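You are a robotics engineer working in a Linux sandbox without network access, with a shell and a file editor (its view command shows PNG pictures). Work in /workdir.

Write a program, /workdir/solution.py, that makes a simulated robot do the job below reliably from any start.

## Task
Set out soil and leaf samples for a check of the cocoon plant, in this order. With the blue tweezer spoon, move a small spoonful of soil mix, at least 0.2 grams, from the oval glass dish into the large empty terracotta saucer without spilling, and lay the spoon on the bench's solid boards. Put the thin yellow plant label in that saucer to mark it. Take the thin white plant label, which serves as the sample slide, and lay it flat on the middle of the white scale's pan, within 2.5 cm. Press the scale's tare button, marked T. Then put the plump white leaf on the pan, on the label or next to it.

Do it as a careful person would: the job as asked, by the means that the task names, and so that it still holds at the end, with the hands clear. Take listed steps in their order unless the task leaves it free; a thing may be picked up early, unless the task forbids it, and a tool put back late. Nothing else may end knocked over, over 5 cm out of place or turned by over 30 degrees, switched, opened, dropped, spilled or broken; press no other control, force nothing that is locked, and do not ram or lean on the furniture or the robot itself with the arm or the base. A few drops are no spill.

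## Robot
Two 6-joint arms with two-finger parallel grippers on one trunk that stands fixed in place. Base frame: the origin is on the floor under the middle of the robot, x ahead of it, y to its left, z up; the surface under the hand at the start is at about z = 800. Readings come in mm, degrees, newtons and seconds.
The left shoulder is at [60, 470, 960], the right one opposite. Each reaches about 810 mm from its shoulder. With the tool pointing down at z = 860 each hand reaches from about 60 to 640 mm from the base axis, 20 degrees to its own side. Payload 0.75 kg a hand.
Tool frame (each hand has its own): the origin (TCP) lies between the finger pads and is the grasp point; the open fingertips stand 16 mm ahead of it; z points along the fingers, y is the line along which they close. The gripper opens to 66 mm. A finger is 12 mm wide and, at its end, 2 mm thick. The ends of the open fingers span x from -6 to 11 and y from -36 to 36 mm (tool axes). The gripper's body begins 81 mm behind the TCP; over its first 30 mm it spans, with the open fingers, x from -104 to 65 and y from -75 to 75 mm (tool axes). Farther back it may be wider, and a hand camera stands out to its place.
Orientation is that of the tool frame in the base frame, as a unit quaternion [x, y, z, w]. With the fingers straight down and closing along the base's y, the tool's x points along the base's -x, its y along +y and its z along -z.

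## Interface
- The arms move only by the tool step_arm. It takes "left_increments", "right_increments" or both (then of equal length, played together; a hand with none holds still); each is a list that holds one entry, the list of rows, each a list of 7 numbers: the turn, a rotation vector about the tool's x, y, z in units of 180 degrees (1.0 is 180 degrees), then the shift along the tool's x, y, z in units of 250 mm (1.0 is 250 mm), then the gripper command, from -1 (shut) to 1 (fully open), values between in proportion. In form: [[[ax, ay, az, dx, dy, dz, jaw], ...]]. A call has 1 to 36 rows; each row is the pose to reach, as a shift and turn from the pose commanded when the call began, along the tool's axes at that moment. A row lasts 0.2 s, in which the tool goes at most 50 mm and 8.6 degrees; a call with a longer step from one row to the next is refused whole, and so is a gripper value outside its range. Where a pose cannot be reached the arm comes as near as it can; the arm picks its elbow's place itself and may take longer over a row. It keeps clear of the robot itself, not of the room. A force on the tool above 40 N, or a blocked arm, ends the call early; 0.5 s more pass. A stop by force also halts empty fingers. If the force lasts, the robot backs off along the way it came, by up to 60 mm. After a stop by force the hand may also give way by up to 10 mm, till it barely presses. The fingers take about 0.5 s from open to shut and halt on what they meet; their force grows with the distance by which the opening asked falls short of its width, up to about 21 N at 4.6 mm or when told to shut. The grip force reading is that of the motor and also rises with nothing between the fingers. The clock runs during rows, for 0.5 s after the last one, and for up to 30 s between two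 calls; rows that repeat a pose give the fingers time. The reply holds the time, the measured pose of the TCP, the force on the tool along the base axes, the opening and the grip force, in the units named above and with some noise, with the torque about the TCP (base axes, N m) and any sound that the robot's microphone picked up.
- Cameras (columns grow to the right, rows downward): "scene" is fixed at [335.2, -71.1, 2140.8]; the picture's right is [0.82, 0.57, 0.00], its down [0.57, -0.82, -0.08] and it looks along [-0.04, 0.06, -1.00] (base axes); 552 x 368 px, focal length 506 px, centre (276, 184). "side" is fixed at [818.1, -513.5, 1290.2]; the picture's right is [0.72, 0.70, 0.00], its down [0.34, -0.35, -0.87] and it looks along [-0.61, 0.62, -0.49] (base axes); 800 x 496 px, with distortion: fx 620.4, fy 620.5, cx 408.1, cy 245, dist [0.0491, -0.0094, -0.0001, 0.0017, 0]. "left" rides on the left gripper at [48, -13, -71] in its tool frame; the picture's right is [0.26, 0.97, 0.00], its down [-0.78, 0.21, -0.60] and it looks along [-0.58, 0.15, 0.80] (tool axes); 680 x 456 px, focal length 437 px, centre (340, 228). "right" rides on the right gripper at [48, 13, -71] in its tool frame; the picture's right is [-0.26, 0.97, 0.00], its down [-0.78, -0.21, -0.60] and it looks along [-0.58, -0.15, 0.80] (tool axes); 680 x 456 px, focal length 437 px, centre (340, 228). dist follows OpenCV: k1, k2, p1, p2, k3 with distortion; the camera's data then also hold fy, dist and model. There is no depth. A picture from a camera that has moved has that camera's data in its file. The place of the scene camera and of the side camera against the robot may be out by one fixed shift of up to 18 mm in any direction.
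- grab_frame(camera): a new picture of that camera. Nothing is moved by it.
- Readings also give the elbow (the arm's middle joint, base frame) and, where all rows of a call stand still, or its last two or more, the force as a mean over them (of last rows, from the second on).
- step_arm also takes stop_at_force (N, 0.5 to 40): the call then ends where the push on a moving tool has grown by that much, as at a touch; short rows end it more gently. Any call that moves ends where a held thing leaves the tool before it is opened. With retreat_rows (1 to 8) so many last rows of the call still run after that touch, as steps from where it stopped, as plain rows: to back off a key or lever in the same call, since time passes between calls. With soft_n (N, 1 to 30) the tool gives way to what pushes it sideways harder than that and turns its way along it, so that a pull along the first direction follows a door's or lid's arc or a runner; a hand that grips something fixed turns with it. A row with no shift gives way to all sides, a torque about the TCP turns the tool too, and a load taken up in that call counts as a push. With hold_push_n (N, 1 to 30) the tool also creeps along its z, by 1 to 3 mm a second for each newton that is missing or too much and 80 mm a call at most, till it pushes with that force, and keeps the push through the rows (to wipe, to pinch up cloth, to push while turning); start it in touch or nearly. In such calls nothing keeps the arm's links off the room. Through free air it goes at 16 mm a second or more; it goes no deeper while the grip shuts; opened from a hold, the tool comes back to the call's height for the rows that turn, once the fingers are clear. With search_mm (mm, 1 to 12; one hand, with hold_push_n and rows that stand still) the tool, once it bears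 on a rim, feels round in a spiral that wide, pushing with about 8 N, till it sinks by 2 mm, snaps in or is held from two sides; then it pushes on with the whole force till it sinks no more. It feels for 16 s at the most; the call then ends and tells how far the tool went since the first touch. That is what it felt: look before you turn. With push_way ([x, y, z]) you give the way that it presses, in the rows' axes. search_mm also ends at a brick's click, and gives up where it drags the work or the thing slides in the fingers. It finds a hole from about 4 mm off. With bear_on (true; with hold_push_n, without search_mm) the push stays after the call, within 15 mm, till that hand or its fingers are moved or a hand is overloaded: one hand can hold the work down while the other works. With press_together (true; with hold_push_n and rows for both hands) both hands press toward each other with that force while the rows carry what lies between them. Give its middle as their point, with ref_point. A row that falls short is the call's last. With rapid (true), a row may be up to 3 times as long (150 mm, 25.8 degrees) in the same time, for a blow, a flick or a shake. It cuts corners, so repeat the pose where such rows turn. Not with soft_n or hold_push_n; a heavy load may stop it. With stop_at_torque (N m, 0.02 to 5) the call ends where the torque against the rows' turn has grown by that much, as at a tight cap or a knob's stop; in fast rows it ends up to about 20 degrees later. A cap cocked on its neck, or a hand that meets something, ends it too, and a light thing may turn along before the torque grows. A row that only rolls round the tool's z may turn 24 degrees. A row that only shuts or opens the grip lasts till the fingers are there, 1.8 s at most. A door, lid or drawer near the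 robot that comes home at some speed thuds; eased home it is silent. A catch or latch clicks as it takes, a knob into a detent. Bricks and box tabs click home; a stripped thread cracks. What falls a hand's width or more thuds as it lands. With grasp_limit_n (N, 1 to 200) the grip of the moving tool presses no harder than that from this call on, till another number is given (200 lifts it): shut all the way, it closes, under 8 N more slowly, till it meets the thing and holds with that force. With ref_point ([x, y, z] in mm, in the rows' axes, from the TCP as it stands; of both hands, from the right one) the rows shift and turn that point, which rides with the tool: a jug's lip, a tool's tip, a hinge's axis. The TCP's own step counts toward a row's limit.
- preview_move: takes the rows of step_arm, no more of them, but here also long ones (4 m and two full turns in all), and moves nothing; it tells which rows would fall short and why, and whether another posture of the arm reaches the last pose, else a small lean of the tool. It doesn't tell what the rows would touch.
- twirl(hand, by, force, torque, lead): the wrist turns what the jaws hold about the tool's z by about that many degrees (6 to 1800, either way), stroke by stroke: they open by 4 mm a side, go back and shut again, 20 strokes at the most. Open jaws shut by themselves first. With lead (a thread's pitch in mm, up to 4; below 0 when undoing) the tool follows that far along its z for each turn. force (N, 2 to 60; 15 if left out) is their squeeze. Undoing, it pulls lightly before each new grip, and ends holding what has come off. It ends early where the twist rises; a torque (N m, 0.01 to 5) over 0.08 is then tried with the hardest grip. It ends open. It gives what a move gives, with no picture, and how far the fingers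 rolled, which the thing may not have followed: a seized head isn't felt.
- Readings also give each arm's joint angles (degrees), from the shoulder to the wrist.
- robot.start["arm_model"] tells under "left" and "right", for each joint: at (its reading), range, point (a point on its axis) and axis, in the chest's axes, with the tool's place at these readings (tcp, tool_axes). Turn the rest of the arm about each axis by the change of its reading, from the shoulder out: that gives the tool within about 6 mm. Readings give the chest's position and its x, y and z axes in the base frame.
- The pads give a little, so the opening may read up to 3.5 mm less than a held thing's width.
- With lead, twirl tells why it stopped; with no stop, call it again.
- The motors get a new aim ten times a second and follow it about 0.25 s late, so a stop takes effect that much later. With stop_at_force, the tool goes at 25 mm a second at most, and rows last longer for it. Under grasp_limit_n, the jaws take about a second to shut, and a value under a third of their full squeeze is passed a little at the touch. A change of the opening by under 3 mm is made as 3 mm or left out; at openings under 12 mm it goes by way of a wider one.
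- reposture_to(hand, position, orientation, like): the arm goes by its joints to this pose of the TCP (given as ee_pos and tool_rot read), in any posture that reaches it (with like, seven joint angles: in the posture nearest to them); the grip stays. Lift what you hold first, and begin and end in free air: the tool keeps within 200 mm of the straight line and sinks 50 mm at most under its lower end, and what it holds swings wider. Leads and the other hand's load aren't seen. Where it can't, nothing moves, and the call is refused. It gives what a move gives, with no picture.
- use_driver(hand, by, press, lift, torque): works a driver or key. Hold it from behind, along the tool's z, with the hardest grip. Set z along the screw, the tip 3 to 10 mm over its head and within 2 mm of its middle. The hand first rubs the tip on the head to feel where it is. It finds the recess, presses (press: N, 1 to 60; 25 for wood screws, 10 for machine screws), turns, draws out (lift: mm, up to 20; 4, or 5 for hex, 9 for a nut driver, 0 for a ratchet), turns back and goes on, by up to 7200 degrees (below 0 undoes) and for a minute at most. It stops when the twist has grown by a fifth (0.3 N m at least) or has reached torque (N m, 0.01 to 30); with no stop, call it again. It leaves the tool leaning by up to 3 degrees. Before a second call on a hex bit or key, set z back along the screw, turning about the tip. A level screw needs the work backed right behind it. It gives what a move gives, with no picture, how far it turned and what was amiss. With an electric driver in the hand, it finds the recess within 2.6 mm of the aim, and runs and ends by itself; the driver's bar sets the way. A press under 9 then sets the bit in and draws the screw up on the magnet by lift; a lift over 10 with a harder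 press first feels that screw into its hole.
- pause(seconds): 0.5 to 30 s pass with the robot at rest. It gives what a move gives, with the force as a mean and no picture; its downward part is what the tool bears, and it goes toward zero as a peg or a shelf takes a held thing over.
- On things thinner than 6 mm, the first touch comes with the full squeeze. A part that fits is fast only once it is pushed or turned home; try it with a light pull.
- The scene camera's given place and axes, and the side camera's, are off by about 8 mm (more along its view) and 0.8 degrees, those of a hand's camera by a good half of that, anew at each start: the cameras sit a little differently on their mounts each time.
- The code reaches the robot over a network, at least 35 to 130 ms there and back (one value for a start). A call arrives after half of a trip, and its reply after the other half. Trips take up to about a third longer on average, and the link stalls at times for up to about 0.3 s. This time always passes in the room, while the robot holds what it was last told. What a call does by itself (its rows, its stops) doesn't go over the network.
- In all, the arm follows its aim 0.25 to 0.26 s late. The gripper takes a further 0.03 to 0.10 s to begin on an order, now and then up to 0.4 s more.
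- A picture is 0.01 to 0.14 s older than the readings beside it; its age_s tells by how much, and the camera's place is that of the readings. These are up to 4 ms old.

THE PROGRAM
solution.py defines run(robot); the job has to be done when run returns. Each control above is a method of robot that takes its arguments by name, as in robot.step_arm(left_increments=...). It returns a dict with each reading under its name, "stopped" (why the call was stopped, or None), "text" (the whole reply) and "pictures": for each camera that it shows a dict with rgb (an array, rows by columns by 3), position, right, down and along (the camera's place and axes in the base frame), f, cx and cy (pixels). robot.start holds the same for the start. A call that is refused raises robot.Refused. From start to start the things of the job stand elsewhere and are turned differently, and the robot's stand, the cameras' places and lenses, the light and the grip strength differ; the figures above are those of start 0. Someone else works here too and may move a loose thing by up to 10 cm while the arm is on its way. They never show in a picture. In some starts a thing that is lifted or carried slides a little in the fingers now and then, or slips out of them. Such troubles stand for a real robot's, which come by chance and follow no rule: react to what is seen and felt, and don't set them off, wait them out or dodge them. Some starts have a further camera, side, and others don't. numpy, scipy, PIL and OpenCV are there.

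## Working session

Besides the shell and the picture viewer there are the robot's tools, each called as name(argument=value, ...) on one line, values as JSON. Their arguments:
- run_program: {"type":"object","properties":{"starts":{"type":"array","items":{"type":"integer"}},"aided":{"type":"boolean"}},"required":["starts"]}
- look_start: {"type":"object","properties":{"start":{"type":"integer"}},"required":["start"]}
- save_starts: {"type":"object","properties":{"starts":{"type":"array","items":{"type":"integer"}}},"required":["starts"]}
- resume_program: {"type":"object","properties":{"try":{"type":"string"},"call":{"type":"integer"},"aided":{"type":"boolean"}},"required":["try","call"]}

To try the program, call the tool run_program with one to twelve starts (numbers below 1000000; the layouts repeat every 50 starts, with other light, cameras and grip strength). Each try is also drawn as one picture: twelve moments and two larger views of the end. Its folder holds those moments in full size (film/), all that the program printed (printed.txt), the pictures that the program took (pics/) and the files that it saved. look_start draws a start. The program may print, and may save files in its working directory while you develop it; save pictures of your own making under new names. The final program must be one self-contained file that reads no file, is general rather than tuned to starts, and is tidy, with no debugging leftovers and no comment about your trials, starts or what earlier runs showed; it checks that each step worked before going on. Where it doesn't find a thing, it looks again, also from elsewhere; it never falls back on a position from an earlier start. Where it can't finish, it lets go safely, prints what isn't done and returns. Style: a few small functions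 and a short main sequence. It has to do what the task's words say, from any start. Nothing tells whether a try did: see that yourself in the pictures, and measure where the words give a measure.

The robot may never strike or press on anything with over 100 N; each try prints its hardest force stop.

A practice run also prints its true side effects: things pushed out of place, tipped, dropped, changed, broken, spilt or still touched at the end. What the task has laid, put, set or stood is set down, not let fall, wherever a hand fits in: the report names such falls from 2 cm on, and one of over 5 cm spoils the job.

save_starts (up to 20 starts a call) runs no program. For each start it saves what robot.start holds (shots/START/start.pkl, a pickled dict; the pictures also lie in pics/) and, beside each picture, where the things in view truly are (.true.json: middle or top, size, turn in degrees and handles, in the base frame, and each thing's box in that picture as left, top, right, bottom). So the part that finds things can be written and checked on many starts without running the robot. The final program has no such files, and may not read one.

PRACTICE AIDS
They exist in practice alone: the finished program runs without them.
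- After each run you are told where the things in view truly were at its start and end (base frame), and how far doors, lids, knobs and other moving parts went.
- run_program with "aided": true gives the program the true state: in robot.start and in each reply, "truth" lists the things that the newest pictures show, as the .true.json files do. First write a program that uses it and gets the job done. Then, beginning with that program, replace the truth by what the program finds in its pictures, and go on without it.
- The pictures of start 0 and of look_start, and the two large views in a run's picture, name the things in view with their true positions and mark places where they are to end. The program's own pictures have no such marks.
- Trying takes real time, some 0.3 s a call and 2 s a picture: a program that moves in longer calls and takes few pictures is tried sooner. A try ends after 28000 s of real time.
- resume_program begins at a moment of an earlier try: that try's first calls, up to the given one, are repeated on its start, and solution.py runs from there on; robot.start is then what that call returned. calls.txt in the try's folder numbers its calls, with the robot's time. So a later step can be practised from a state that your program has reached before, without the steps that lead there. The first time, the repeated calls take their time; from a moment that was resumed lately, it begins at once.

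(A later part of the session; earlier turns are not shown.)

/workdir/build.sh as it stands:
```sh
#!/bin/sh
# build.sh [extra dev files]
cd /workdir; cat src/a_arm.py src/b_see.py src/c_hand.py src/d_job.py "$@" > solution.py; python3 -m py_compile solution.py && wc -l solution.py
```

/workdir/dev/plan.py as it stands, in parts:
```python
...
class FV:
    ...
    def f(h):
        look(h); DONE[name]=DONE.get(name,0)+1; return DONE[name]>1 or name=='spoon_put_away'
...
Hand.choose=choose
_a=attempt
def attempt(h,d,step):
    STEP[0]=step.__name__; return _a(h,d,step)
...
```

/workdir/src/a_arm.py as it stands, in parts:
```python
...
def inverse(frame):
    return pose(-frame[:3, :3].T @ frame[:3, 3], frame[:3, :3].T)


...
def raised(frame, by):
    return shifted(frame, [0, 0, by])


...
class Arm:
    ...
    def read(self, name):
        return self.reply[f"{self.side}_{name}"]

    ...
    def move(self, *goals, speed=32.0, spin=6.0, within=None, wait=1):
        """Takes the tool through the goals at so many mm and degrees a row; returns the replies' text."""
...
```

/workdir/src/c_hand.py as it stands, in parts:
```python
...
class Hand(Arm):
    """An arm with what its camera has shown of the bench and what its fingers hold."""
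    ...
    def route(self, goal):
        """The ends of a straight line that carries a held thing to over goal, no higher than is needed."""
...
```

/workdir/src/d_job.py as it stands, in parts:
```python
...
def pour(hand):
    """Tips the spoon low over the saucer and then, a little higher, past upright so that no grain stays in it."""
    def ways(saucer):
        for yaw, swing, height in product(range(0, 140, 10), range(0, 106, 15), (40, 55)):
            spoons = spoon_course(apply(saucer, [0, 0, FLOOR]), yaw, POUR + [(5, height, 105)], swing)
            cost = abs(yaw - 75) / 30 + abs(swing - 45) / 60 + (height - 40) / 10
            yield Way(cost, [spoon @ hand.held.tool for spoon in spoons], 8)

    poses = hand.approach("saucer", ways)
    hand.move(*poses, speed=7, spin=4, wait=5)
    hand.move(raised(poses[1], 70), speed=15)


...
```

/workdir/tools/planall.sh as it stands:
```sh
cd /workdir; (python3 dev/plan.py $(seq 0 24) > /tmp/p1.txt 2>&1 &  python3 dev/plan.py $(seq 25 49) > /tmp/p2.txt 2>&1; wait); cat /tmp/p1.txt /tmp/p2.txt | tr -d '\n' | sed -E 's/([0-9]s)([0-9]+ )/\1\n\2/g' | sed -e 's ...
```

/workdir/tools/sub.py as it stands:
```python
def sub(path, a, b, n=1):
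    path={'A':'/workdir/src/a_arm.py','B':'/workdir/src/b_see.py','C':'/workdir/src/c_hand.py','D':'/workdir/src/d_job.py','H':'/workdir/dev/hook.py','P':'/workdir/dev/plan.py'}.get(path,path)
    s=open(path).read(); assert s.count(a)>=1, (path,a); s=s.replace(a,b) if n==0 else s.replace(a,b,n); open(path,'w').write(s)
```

```bash
cd /workdir && python3 - <<'E'
exec(open('tools/sub.py').read())
sub('P',"_a=attempt\n","""_g=Hand.go
def go(s,goal,*a,**k):
    if s.held:
        e=s.route(goal); WAYS.append('[%s %s]'%(s.held.name[0],'/'.join('%.0f'%((f@inverse(s.held.tool))[2,3]-800) for f in (*e,goal))))
    return _g(s,goal,*a,**k)
Hand.go=go
_a=attempt
""")
E
time sh tools/planall.sh; cut -c1-220 /tmp/p.txt | sed -e 's/ ways//' | awk '{print}' | head -50
```

```text
0  cream 60 q5 21 q3 55 soil -11 away 94 saucer -13 slide 0 tare -1 leaf 1 | 0.0 1.1 [s 60/126/126] 1.0 [s 89/70/70] 0.0 [s 134/38/38] 0.4 0.8 [y 140/46/46] 0.0 0.0 [w 99/57/57] 0.0 1.4 0.3 [l 45
1  cream 30 q5 24 q3 58 soil -11 away 94 saucer -13 slide 0 tare -1 leaf 1 | 0.0 0.2 [s 37/126/126] 0.2 [s 89/70/70] 0.0 [s 134/38/38] 0.3 0.2 [y 140/140/46] 0.0 0.0 [w 99/57/57] 0.0 0.9 0.4 [l 4
2  cream 33 q5 21 q3 55 soil -11 away 85 saucer -13 slide 0 tare -1 leaf 1 | 0.0 1.1 [s 45/126/126] 1.0 [s 89/70/70] 0.0 [s 134/38/38] 0.4 0.0 [y 140/46/46] 0.0 0.0 [w 99/57/57] 0.0 0.1 0.3 [l 45
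3  cream 64 q5 24 q3 64 soil -11 away 92 saucer -13 slide 0 tare -1 leaf 1 | 6.9 0.0 [s 44/38/38] 0.0 1.0 [s 60/126/126] 0.2 [s 89/70/70] 0.0 [s 134/38/38] 0.3 0.8 [y 140/46/46] 0.0 0.0 [w 99/57/
4  cream 40 q5 21 q3 55 soil -11 away 85 saucer -13 slide 0 tare -1 leaf 1 | 0.0 1.1 [s 37/126/126] 1.0 [s 89/70/70] 0.0 [s 134/38/38] 0.4 0.0 [y 140/46/46] 0.0 0.0 [w 99/57/57] 0.0 1.8 0.3 [l 45
5  cream 64 q5 24 q3 64 soil -11 away 94 saucer -13 slide 0 tare -1 leaf -0 | 3.6 0.0 [s 42/38/38] 0.0 0.2 [s 60/126/126] 0.2 [s 89/70/70] 0.0 [s 134/38/38] 0.3 0.8 [y 140/46/46] 0.0 0.0 [w 99/57
6  cream 73 q5 26 q3 51 soil -11 away 88 saucer -13 slide 0 tare -1 leaf 1 | 0.0 0.0 [s 75/126/126] 0.2 [s 89/70/70] 0.0 [s 134/38/38] 0.3 0.8 [y 140/46/46] 0.0 0.0 [w 99/57/57] 0.0 1.1 0.4 [l 45
7  cream 64 q5 24 q3 65 soil -11 away 85 saucer -13 slide 0 tare -1 leaf -0 | 0.0 0.2 [s 45/126/126] 0.2 [s 89/70/70] 0.0 [s 134/38/38] 0.3 0.8 [y 140/46/46] 0.0 0.0 [w 99/57/57] 0.0 7.4 0.4 [l 4
8  cream 67 q5 24 q3 51 soil -11 away 77 saucer -13 slide 0 tare -1 leaf 1 | 6.9 0.0 [s 44/38/38] 0.0 0.3 [s 75/126/126] 0.2 [s 89/70/70] 0.0 [s 134/38/38] 0.3 0.8 [y 125/46/46] 0.0 0.0 [w 99/57/
9  cream 64 q5 24 q3 56 soil -11 away 85 saucer -13 slide 0 tare -1 leaf 1 | 0.0 0.2 [s 45/126/126] 0.2 [s 89/70/70] 0.0 [s 134/38/38] 0.3 0.8 [y 140/46/46] 0.0 0.0 [w 99/57/57] 0.0 1.8 0.4 [l 39
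10  cream 44 q5 24 q3 64 soil -11 away 85 saucer -13 slide 0 tare -1 leaf 1 | 2.5 0.2 [s 45/126/126] 0.2 [s 89/70/70] 0.5 [s 134/38/38] 0.3 0.8 [y 125/46/46] 0.0 0.0 [w 99/57/57] 0.0 0.1 0.4 [l 4
11  cream 64 q5 24 q3 64 soil -11 away 85 saucer -13 slide 0 tare -1 leaf 1 | 0.0 0.2 [s 60/126/126] 0.2 [s 89/70/70] 0.0 [s 134/38/38] 0.3 0.0 [y 125/46/46] 0.0 0.0 [w 99/57/57] 0.0 0.6 0.4 [l 4
12  cream 60 q5 21 q3 55 soil -11 away 89 saucer -13 slide 0 tare -1 leaf 1 | 0.0 1.1 [s 60/126/126] 1.0 [s 89/70/70] 0.0 [s 134/38/38] 0.4 0.8 [y 140/46/46] 0.0 0.0 [w 99/57/57] 0.0 0.9 0.3 [l 4
13  cream 64 q5 24 q3 53 soil -11 away 102 saucer -13 slide 0 tare -1 leaf 0 | 0.0 0.2 [s 37/126/126] 0.2 [s 89/70/70] 0.0 [s 134/38/38] 0.3 0.8 [y 140/46/46] 0.0 0.0 [w 99/57/57] 0.0 8.8 1.0 [l 
14  cream 64 q5 24 q3 58 soil -11 away 81 saucer -13 slide 0 tare -1 leaf 1 | 0.0 0.2 [s 75/126/126] 0.2 [s 89/70/70] 0.0 [s 134/38/38] 0.3 0.8 [y 140/46/46] 0.0 0.0 [w 99/57/57] 0.0 2.8 1.6 [l 4
15  cream 73 q5 26 q3 51 soil -11 away 103 saucer -13 slide 0 tare -1 leaf 1 | 0.0 0.0 [s 37/126/126] 0.2 [s 89/70/70] 0.0 [s 134/38/38] 0.3 0.8 [y 140/46/46] 0.0 0.0 [w 99/57/57] 0.0 0.6 0.4 [l 
16  cream 74 q5 22 q3 49 soil -11 away 118 saucer -13 slide 0 tare -1 leaf -1 | 0.0 0.0 [s 37/126/126] 0.2 [s 89/70/70] 0.0 [s 134/38/38] 0.3 0.8 [y 140/46/46] 0.0 1.0 [w 99/57/57] 0.0 22.2 2.2 [
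17  cream 74 q5 24 q3 53 soil -11 away 110 saucer -13 slide 0 tare -1 leaf 0 | 0.0 0.0 [s 37/126/126] 0.2 [s 89/70/70] 0.0 [s 134/38/38] 0.3 0.8 [y 140/46/46] 0.0 0.0 [w 99/57/57] 0.0 5.9 1.7 [l 
18  cream 74 q5 24 q3 53 soil -11 away 77 saucer -13 slide 0 tare -1 leaf 1 | 0.0 0.3 [s 75/126/126] 0.2 [s 89/70/70] 0.0 [s 134/38/38] 0.3 0.8 [y 140/46/46] 0.0 0.0 [w 99/57/57] 0.0 0.6 0.3 [l 4
19  cream 59 q5 24 q3 53 soil -11 away 85 saucer -13 slide 0 tare -1 leaf 1 | 0.0 0.1 [s 37/126/126] 0.2 [s 89/70/70] 0.0 [s 134/38/38] 0.3 0.0 [y 125/65/46] 0.0 0.0 [w 99/57/57] 0.0 0.9 0.3 [l 6
20  cream 38 q5 24 q3 63 soil -11 away 86 saucer -13 slide 0 tare -1 leaf 1 | 0.0 0.2 [s 37/126/126] 0.2 [s 89/70/70] 0.0 [s 134/38/38] 0.3 0.5 [y 125/46/46] 0.0 0.0 [w 99/57/57] 0.0 1.8 0.4 [l 4
21  cream 74 q5 28 q3 53 soil -11 away 85 saucer -13 slide 0 tare -1 leaf 1 | 0.0 0.6 [s 60/126/126] 0.2 [s 89/70/70] 0.0 [s 134/38/38] 0.3 0.8 [y 140/46/46] 0.0 0.0 [w 99/57/57] 0.0 0.1 0.3 [l 4
22  cream 49 q5 25 q3 51 soil -11 away 93 saucer -13 slide 0 tare -1 leaf 1 | 0.0 0.0 [s 37/126/126] 0.2 [s 89/70/70] 0.0 [s 134/38/38] 0.3 0.2 [y 125/46/46] 0.0 0.0 [w 99/57/57] 0.0 1.4 0.4 [l 4
23  cream 44 q5 30 q3 57 soil -11 away 87 saucer -13 slide 0 tare -1 leaf 0 | 0.0 0.0 [s 60/126/126] 0.2 [s 89/70/70] 0.0 [s 134/38/38] 0.3 0.8 [y 125/46/46] 0.0 1.0 [w 99/57/57] 0.0 4.9 0.7 [l 4
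24  cream 52 q5 16 q3 53 soil -11 away 102 saucer -13 slide 0 tare -1 leaf 1 | 2.4 2.0 [s 60/126/126] 0.2 [s 89/70/70] 0.0 [s 134/38/38] 0.3 0.6 [y 140/46/46] 0.0 0.0 [w 99/57/57] 0.0 2.8 1.0 [l 
25  cream 60 q5 25 q3 50 soil -16 leaf 1 | 0.0 4.7 [s 37/126/126] 0.3 [s 89/70/70] 0.0 [s 134/38/38] 1.3 1.0 [y 140/46/46] 0.0 0.0 [w 99/57/57] 0.0 1.7 0.3 [l 45/56/56]
26  cream 64 q5 24 q3 64 soil -11 away 78 saucer -13 slide 0 tare -1 leaf 1 | 0.0 0.2 [s 60/126/126] 0.2 [s 89/70/70] 0.0 [s 134/38/38] 0.3 0.0 [y 99/80/46] 0.0 0.0 [w 99/57/57] 0.0 0.9 0.4 [l 45
27  cream 64 q5 24 q3 64 soil -11 away 76 saucer -13 slide 0 tare -1 leaf 1 | 3.6 0.5 [s 42/38/38] 0.0 0.2 [s 75/126/126] 0.2 [s 89/70/70] 0.0 [s 134/38/38] 0.3 0.8 [y 140/46/46] 0.0 0.0 [w 99/57
28  cream 44 q5 26 q3 51 soil -11 away 102 saucer -13 slide 0 tare -1 leaf 1 | 0.0 0.0 [s 60/126/126] 0.2 [s 89/70/70] 0.0 [s 134/38/38] 0.3 0.8 [y 125/46/46] 0.0 0.0 [w 99/57/57] 0.0 1.5 0.4 [l 
29  cream 73 q5 24 q3 51 soil -11 away 92 saucer -13 slide 0 tare -1 leaf 0 | 0.0 0.0 [s 45/126/126] 0.2 [s 89/70/70] 0.0 [s 134/38/38] 0.3 0.8 [y 140/46/46] 0.0 0.0 [w 99/57/57] 0.0 5.3 0.7 [l 4
30  cream 60 q5 21 q3 55 soil -11 away 85 saucer -13 slide 0 tare -1 leaf -0 | 6.6 0.0 [s 44/38/38] 0.0 1.1 [s 75/126/126] 1.0 [s 89/70/70] 0.0 [s 134/38/38] 0.4 0.8 [y 140/46/46] 0.0 0.0 [w 99/5
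31  cream 47 q5 27 q3 57 soil -11 away 85 saucer -13 slide 0 tare -1 leaf 1 | 0.0 0.0 [s 60/126/126] 0.2 [s 89/70/70] 0.0 [s 134/38/38] 0.3 0.8 [y 140/46/46] 0.0 0.0 [w 99/57/57] 0.0 5.1 0.4 [l 4
32  cream 33 q5 24 q3 50 soil -16 leaf 1 | 6.6 0.0 [s 44/38/38] 0.0 2.2 [s 60/126/126] 0.2 [s 89/70/70] 0.0 [s 134/38/38] 1.3 0.5 [y 125/65/46] 0.0 0.0 [w 99/57/57] 0.0 0.5 0.3 [l 45/56/56]
33  cream 62 q5 23 q3 57 soil -11 away 84 saucer -13 slide 0 tare -1 leaf 0 | 0.0 1.0 [s 60/126/126] 0.2 [s 89/70/70] 0.0 [s 134/38/38] 0.4 0.8 [y 140/46/46] 0.0 0.0 [w 99/57/57] 0.0 6.1 1.6 [l 4
34  cream 80 q5 27 q3 53 soil -11 away 85 saucer -13 slide 0 tare -1 leaf 1 | 0.0 0.0 [s 45/126/126] 0.2 [s 89/70/70] 0.0 [s 134/38/38] 0.3 0.0 [y 125/46/46] 0.0 0.0 [w 99/57/57] 0.0 0.2 0.3 [l 4
35  cream 73 q5 26 q3 51 soil -11 away 86 saucer -13 slide 0 tare -1 leaf 1 | 0.0 0.0 [s 45/126/126] 0.2 [s 89/70/70] 0.0 [s 134/38/38] 0.3 0.8 [y 140/46/46] 0.0 0.0 [w 99/57/57] 0.0 0.2 0.4 [l 4
36  cream 64 q5 24 q3 64 soil -11 away 94 saucer -13 slide 0 tare -1 leaf 1 | 0.0 0.2 [s 37/126/126] 0.2 [s 89/70/70] 0.0 [s 134/38/38] 0.3 0.0 [y 140/46/46] 0.0 0.0 [w 99/57/57] 0.0 6.3 1.0 [l 4
37  cream 60 q5 24 q3 47 soil -16 leaf 1 | 0.0 2.2 [s 37/126/126] 0.3 [s 89/70/70] 0.0 [s 134/38/38] 1.3 1.0 [y 140/46/46] 0.0 0.0 [w 99/57/57] 0.0 7.0 2.0 [l 39/56/56]
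38  cream 60 q5 21 q3 55 soil -11 away 85 saucer -13 slide 0 tare -1 leaf 0 | 0.0 1.1 [s 45/126/126] 1.0 [s 89/70/70] 0.0 [s 134/38/38] 0.4 0.8 [y 140/46/46] 0.0 0.0 [w 99/57/57] 0.0 3.7 0.3 [l 4
39  cream 64 q5 34 q3 57 soil -11 away 102 saucer -13 slide 0 tare -1 leaf 0 | 0.0 1.0 [s 37/126/126] 0.2 [s 89/70/70] 0.5 [s 134/38/38] 0.3 0.8 [y 140/46/46] 0.0 0.0 [w 99/57/57] 0.0 2.6 0.4 [l 
40  cream 64 q5 17 q3 63 soil -11 away 78 saucer -13 slide 0 tare -1 leaf 1 | 0.0 0.2 [s 60/126/126] 0.2 [s 89/70/70] 0.0 [s 134/38/38] 0.3 0.8 [y 140/46/46] 0.0 0.0 [w 99/57/57] 0.0 4.1 1.7 [l 3
41  cream 64 q5 24 q3 63 soil -11 away 94 saucer -13 slide 0 tare -1 leaf 1 | 0.0 0.2 [s 37/126/126] 0.2 [s 89/70/70] 0.0 [s 134/38/38] 0.3 0.0 [y 125/65/46] 0.0 0.0 [w 99/57/57] 0.0 0.3 0.4 [l 4
42  cream 64 q5 26 q3 63 soil -11 away 78 saucer -13 slide 0 tare -1 leaf 1 | 0.0 1.0 [s 60/126/126] 0.2 [s 89/70/70] 0.0 [s 134/38/38] 0.3 0.8 [y 140/46/46] 0.0 0.0 [w 99/57/57] 0.0 1.5 0.4 [l 4
43  cream 63 q5 25 q3 51 soil -11 away 98 saucer -13 slide 0 tare -1 leaf 1 | 0.0 0.0 [s 37/126/126] 0.2 [s 89/70/70] 0.0 [s 134/38/38] 0.3 0.0 [y 125/65/46] 0.0 0.0 [w 99/57/57] 0.0 0.3 0.4 [l 4
44  cream 64 q5 24 q3 64 soil -11 away 96 saucer -13 slide 0 tare -1 leaf 1 | 0.0 0.2 [s 37/126/126] 0.2 [s 89/70/70] 0.0 [s 134/38/38] 0.3 0.8 [y 140/46/46] 0.0 0.0 [w 99/57/57] 0.0 5.0 0.4 [l 4
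45  cream 73 q5 25 q3 51 soil -11 away 111 saucer -13 slide 0 tare -1 leaf 0 | 0.0 1.0 [s 37/126/126] 0.2 [s 89/70/70] 0.0 [s 134/38/38] 0.3 0.8 [y 140/46/46] 0.0 0.0 [w 99/57/57] 0.0 3.6 0.4 [l 
46  cream 43 q5 24 q3 64 soil -11 away 71 saucer -13 slide 0 tare -1 leaf 1 | 0.9 0.2 [s 60/126/126] 0.2 [s 89/70/70] 0.0 [s 134/38/38] 0.3 0.0 [y 140/46/46] 0.0 0.0 [w 99/57/57] 0.0 0.1 0.4 [l 4
47  cream 74 q5 18 q3 53 soil -11 away 96 saucer -13 slide 0 tare -1 leaf 1 | 0.0 0.0 [s 60/126/126] 0.2 [s 89/70/70] 0.0 [s 134/38/38] 0.3 0.8 [y 140/46/46] 0.0 0.0 [w 99/57/57] 0.0 3.4 2.0 [l 3
48  cream 64 q5 24 q3 57 soil -11 away 101 saucer -13 slide 0 tare -1 leaf 1 | 0.0 0.3 [s 37/126/126] 0.2 [s 89/70/70] 1.0 [s 134/38/38] 0.3 0.8 [y 140/46/46] 0.0 0.0 [w 99/57/57] 0.0 1.8 0.4 [l 
49  cream 62 q5 27 q3 53 soil -11 away 85 saucer -13 slide 0 tare -1 leaf 1 | 0.0 0.0 [s 75/126/126] 0.2 [s 89/70/70] 0.5 [s 134/38/38] 0.3 0.8 [y 125/46/46] 0.0 0.0 [w 99/57/57] 0.0 0.6 0.3 [l 4
real	2m8.519s
user	4m12.444s
sys	0m0.248s
```

```bash
cd /workdir && python3 - <<'E'
exec(open('tools/sub.py').read())
sub('D','hand.move(raised(poses[1], 70), speed=15)','hand.move(raised(poses[0], 40), speed=15)')
E
python3 dev/plan.py 0 24 25 32 40 47 | cut -c1-330; ./build.sh dev/hook.py
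```

```text
0 All done.
    cream 60 q5 21 q3 55 soil -11 away 94 saucer -13 slide 0 tare -1 leaf 1 | ways 0.0 1.1 [s 60/126/126] 1.0 [s 89/70/70] 0.0 [s 77/38/38] 0.4 0.8 [y 140/46/46] 0.0 0.0 [w 99/57/57] 0.0 1.4 0.3 [l 45/56/56] | rows 1316 5s
24 All done.
    cream 52 q5 16 q3 53 soil -11 away 102 saucer -13 slide 0 tare -1 leaf 1 | ways 2.4 2.0 [s 60/126/126] 0.2 [s 89/70/70] 0.0 [s 77/38/38] 0.3 0.7 [y 140/46/46] 0.0 0.0 [w 99/57/57] 0.0 2.8 1.0 [l 39/56/56] | rows 1277 6s
25 All done.
    cream 60 q5 25 q3 50 soil -16 away 85 saucer -14 slide 0 tare -1 leaf 1 | ways 0.0 4.7 [s 37/126/126] 0.3 [s 89/70/70] 0.0 [s 77/38/38] 1.3 1.0 [y 140/46/46] 0.0 0.0 [w 99/57/57] 0.0 1.7 0.3 [l 45/56/56] | rows 1289 5s
32 All done.
    cream 33 q5 24 q3 50 soil -16 away 87 saucer -14 slide 0 tare -1 leaf 1 | ways 6.6 0.0 [s 44/38/38] 0.0 2.2 [s 60/126/126] 0.2 [s 89/70/70] 0.0 [s 77/38/38] 1.3 0.5 [y 125/65/46] 0.0 0.0 [w 99/57/57] 0.0 0.5 0.3 [l 45/56/56] | rows 1377 5s
40 All done.
    cream 64 q5 17 q3 63 soil -11 away 78 saucer -13 slide 0 tare -1 leaf 1 | ways 0.0 0.2 [s 60/126/126] 0.2 [s 89/70/70] 0.0 [s 77/38/38] 0.3 0.8 [y 140/46/46] 0.0 0.0 [w 99/57/57] 0.0 4.1 1.7 [l 39/56/56] | rows 1282 5s
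47 All done.
    cream 74 q5 18 q3 53 soil -11 away 96 saucer -13 slide 0 tare -1 leaf 1 | ways 0.0 0.0 [s 60/126/126] 0.2 [s 89/70/70] 0.0 [s 77/38/38] 0.3 0.8 [y 140/46/46] 0.0 0.0 [w 99/57/57] 0.0 3.4 2.0 [l 39/56/56] | rows 1287 5s
1290 solution.py
```

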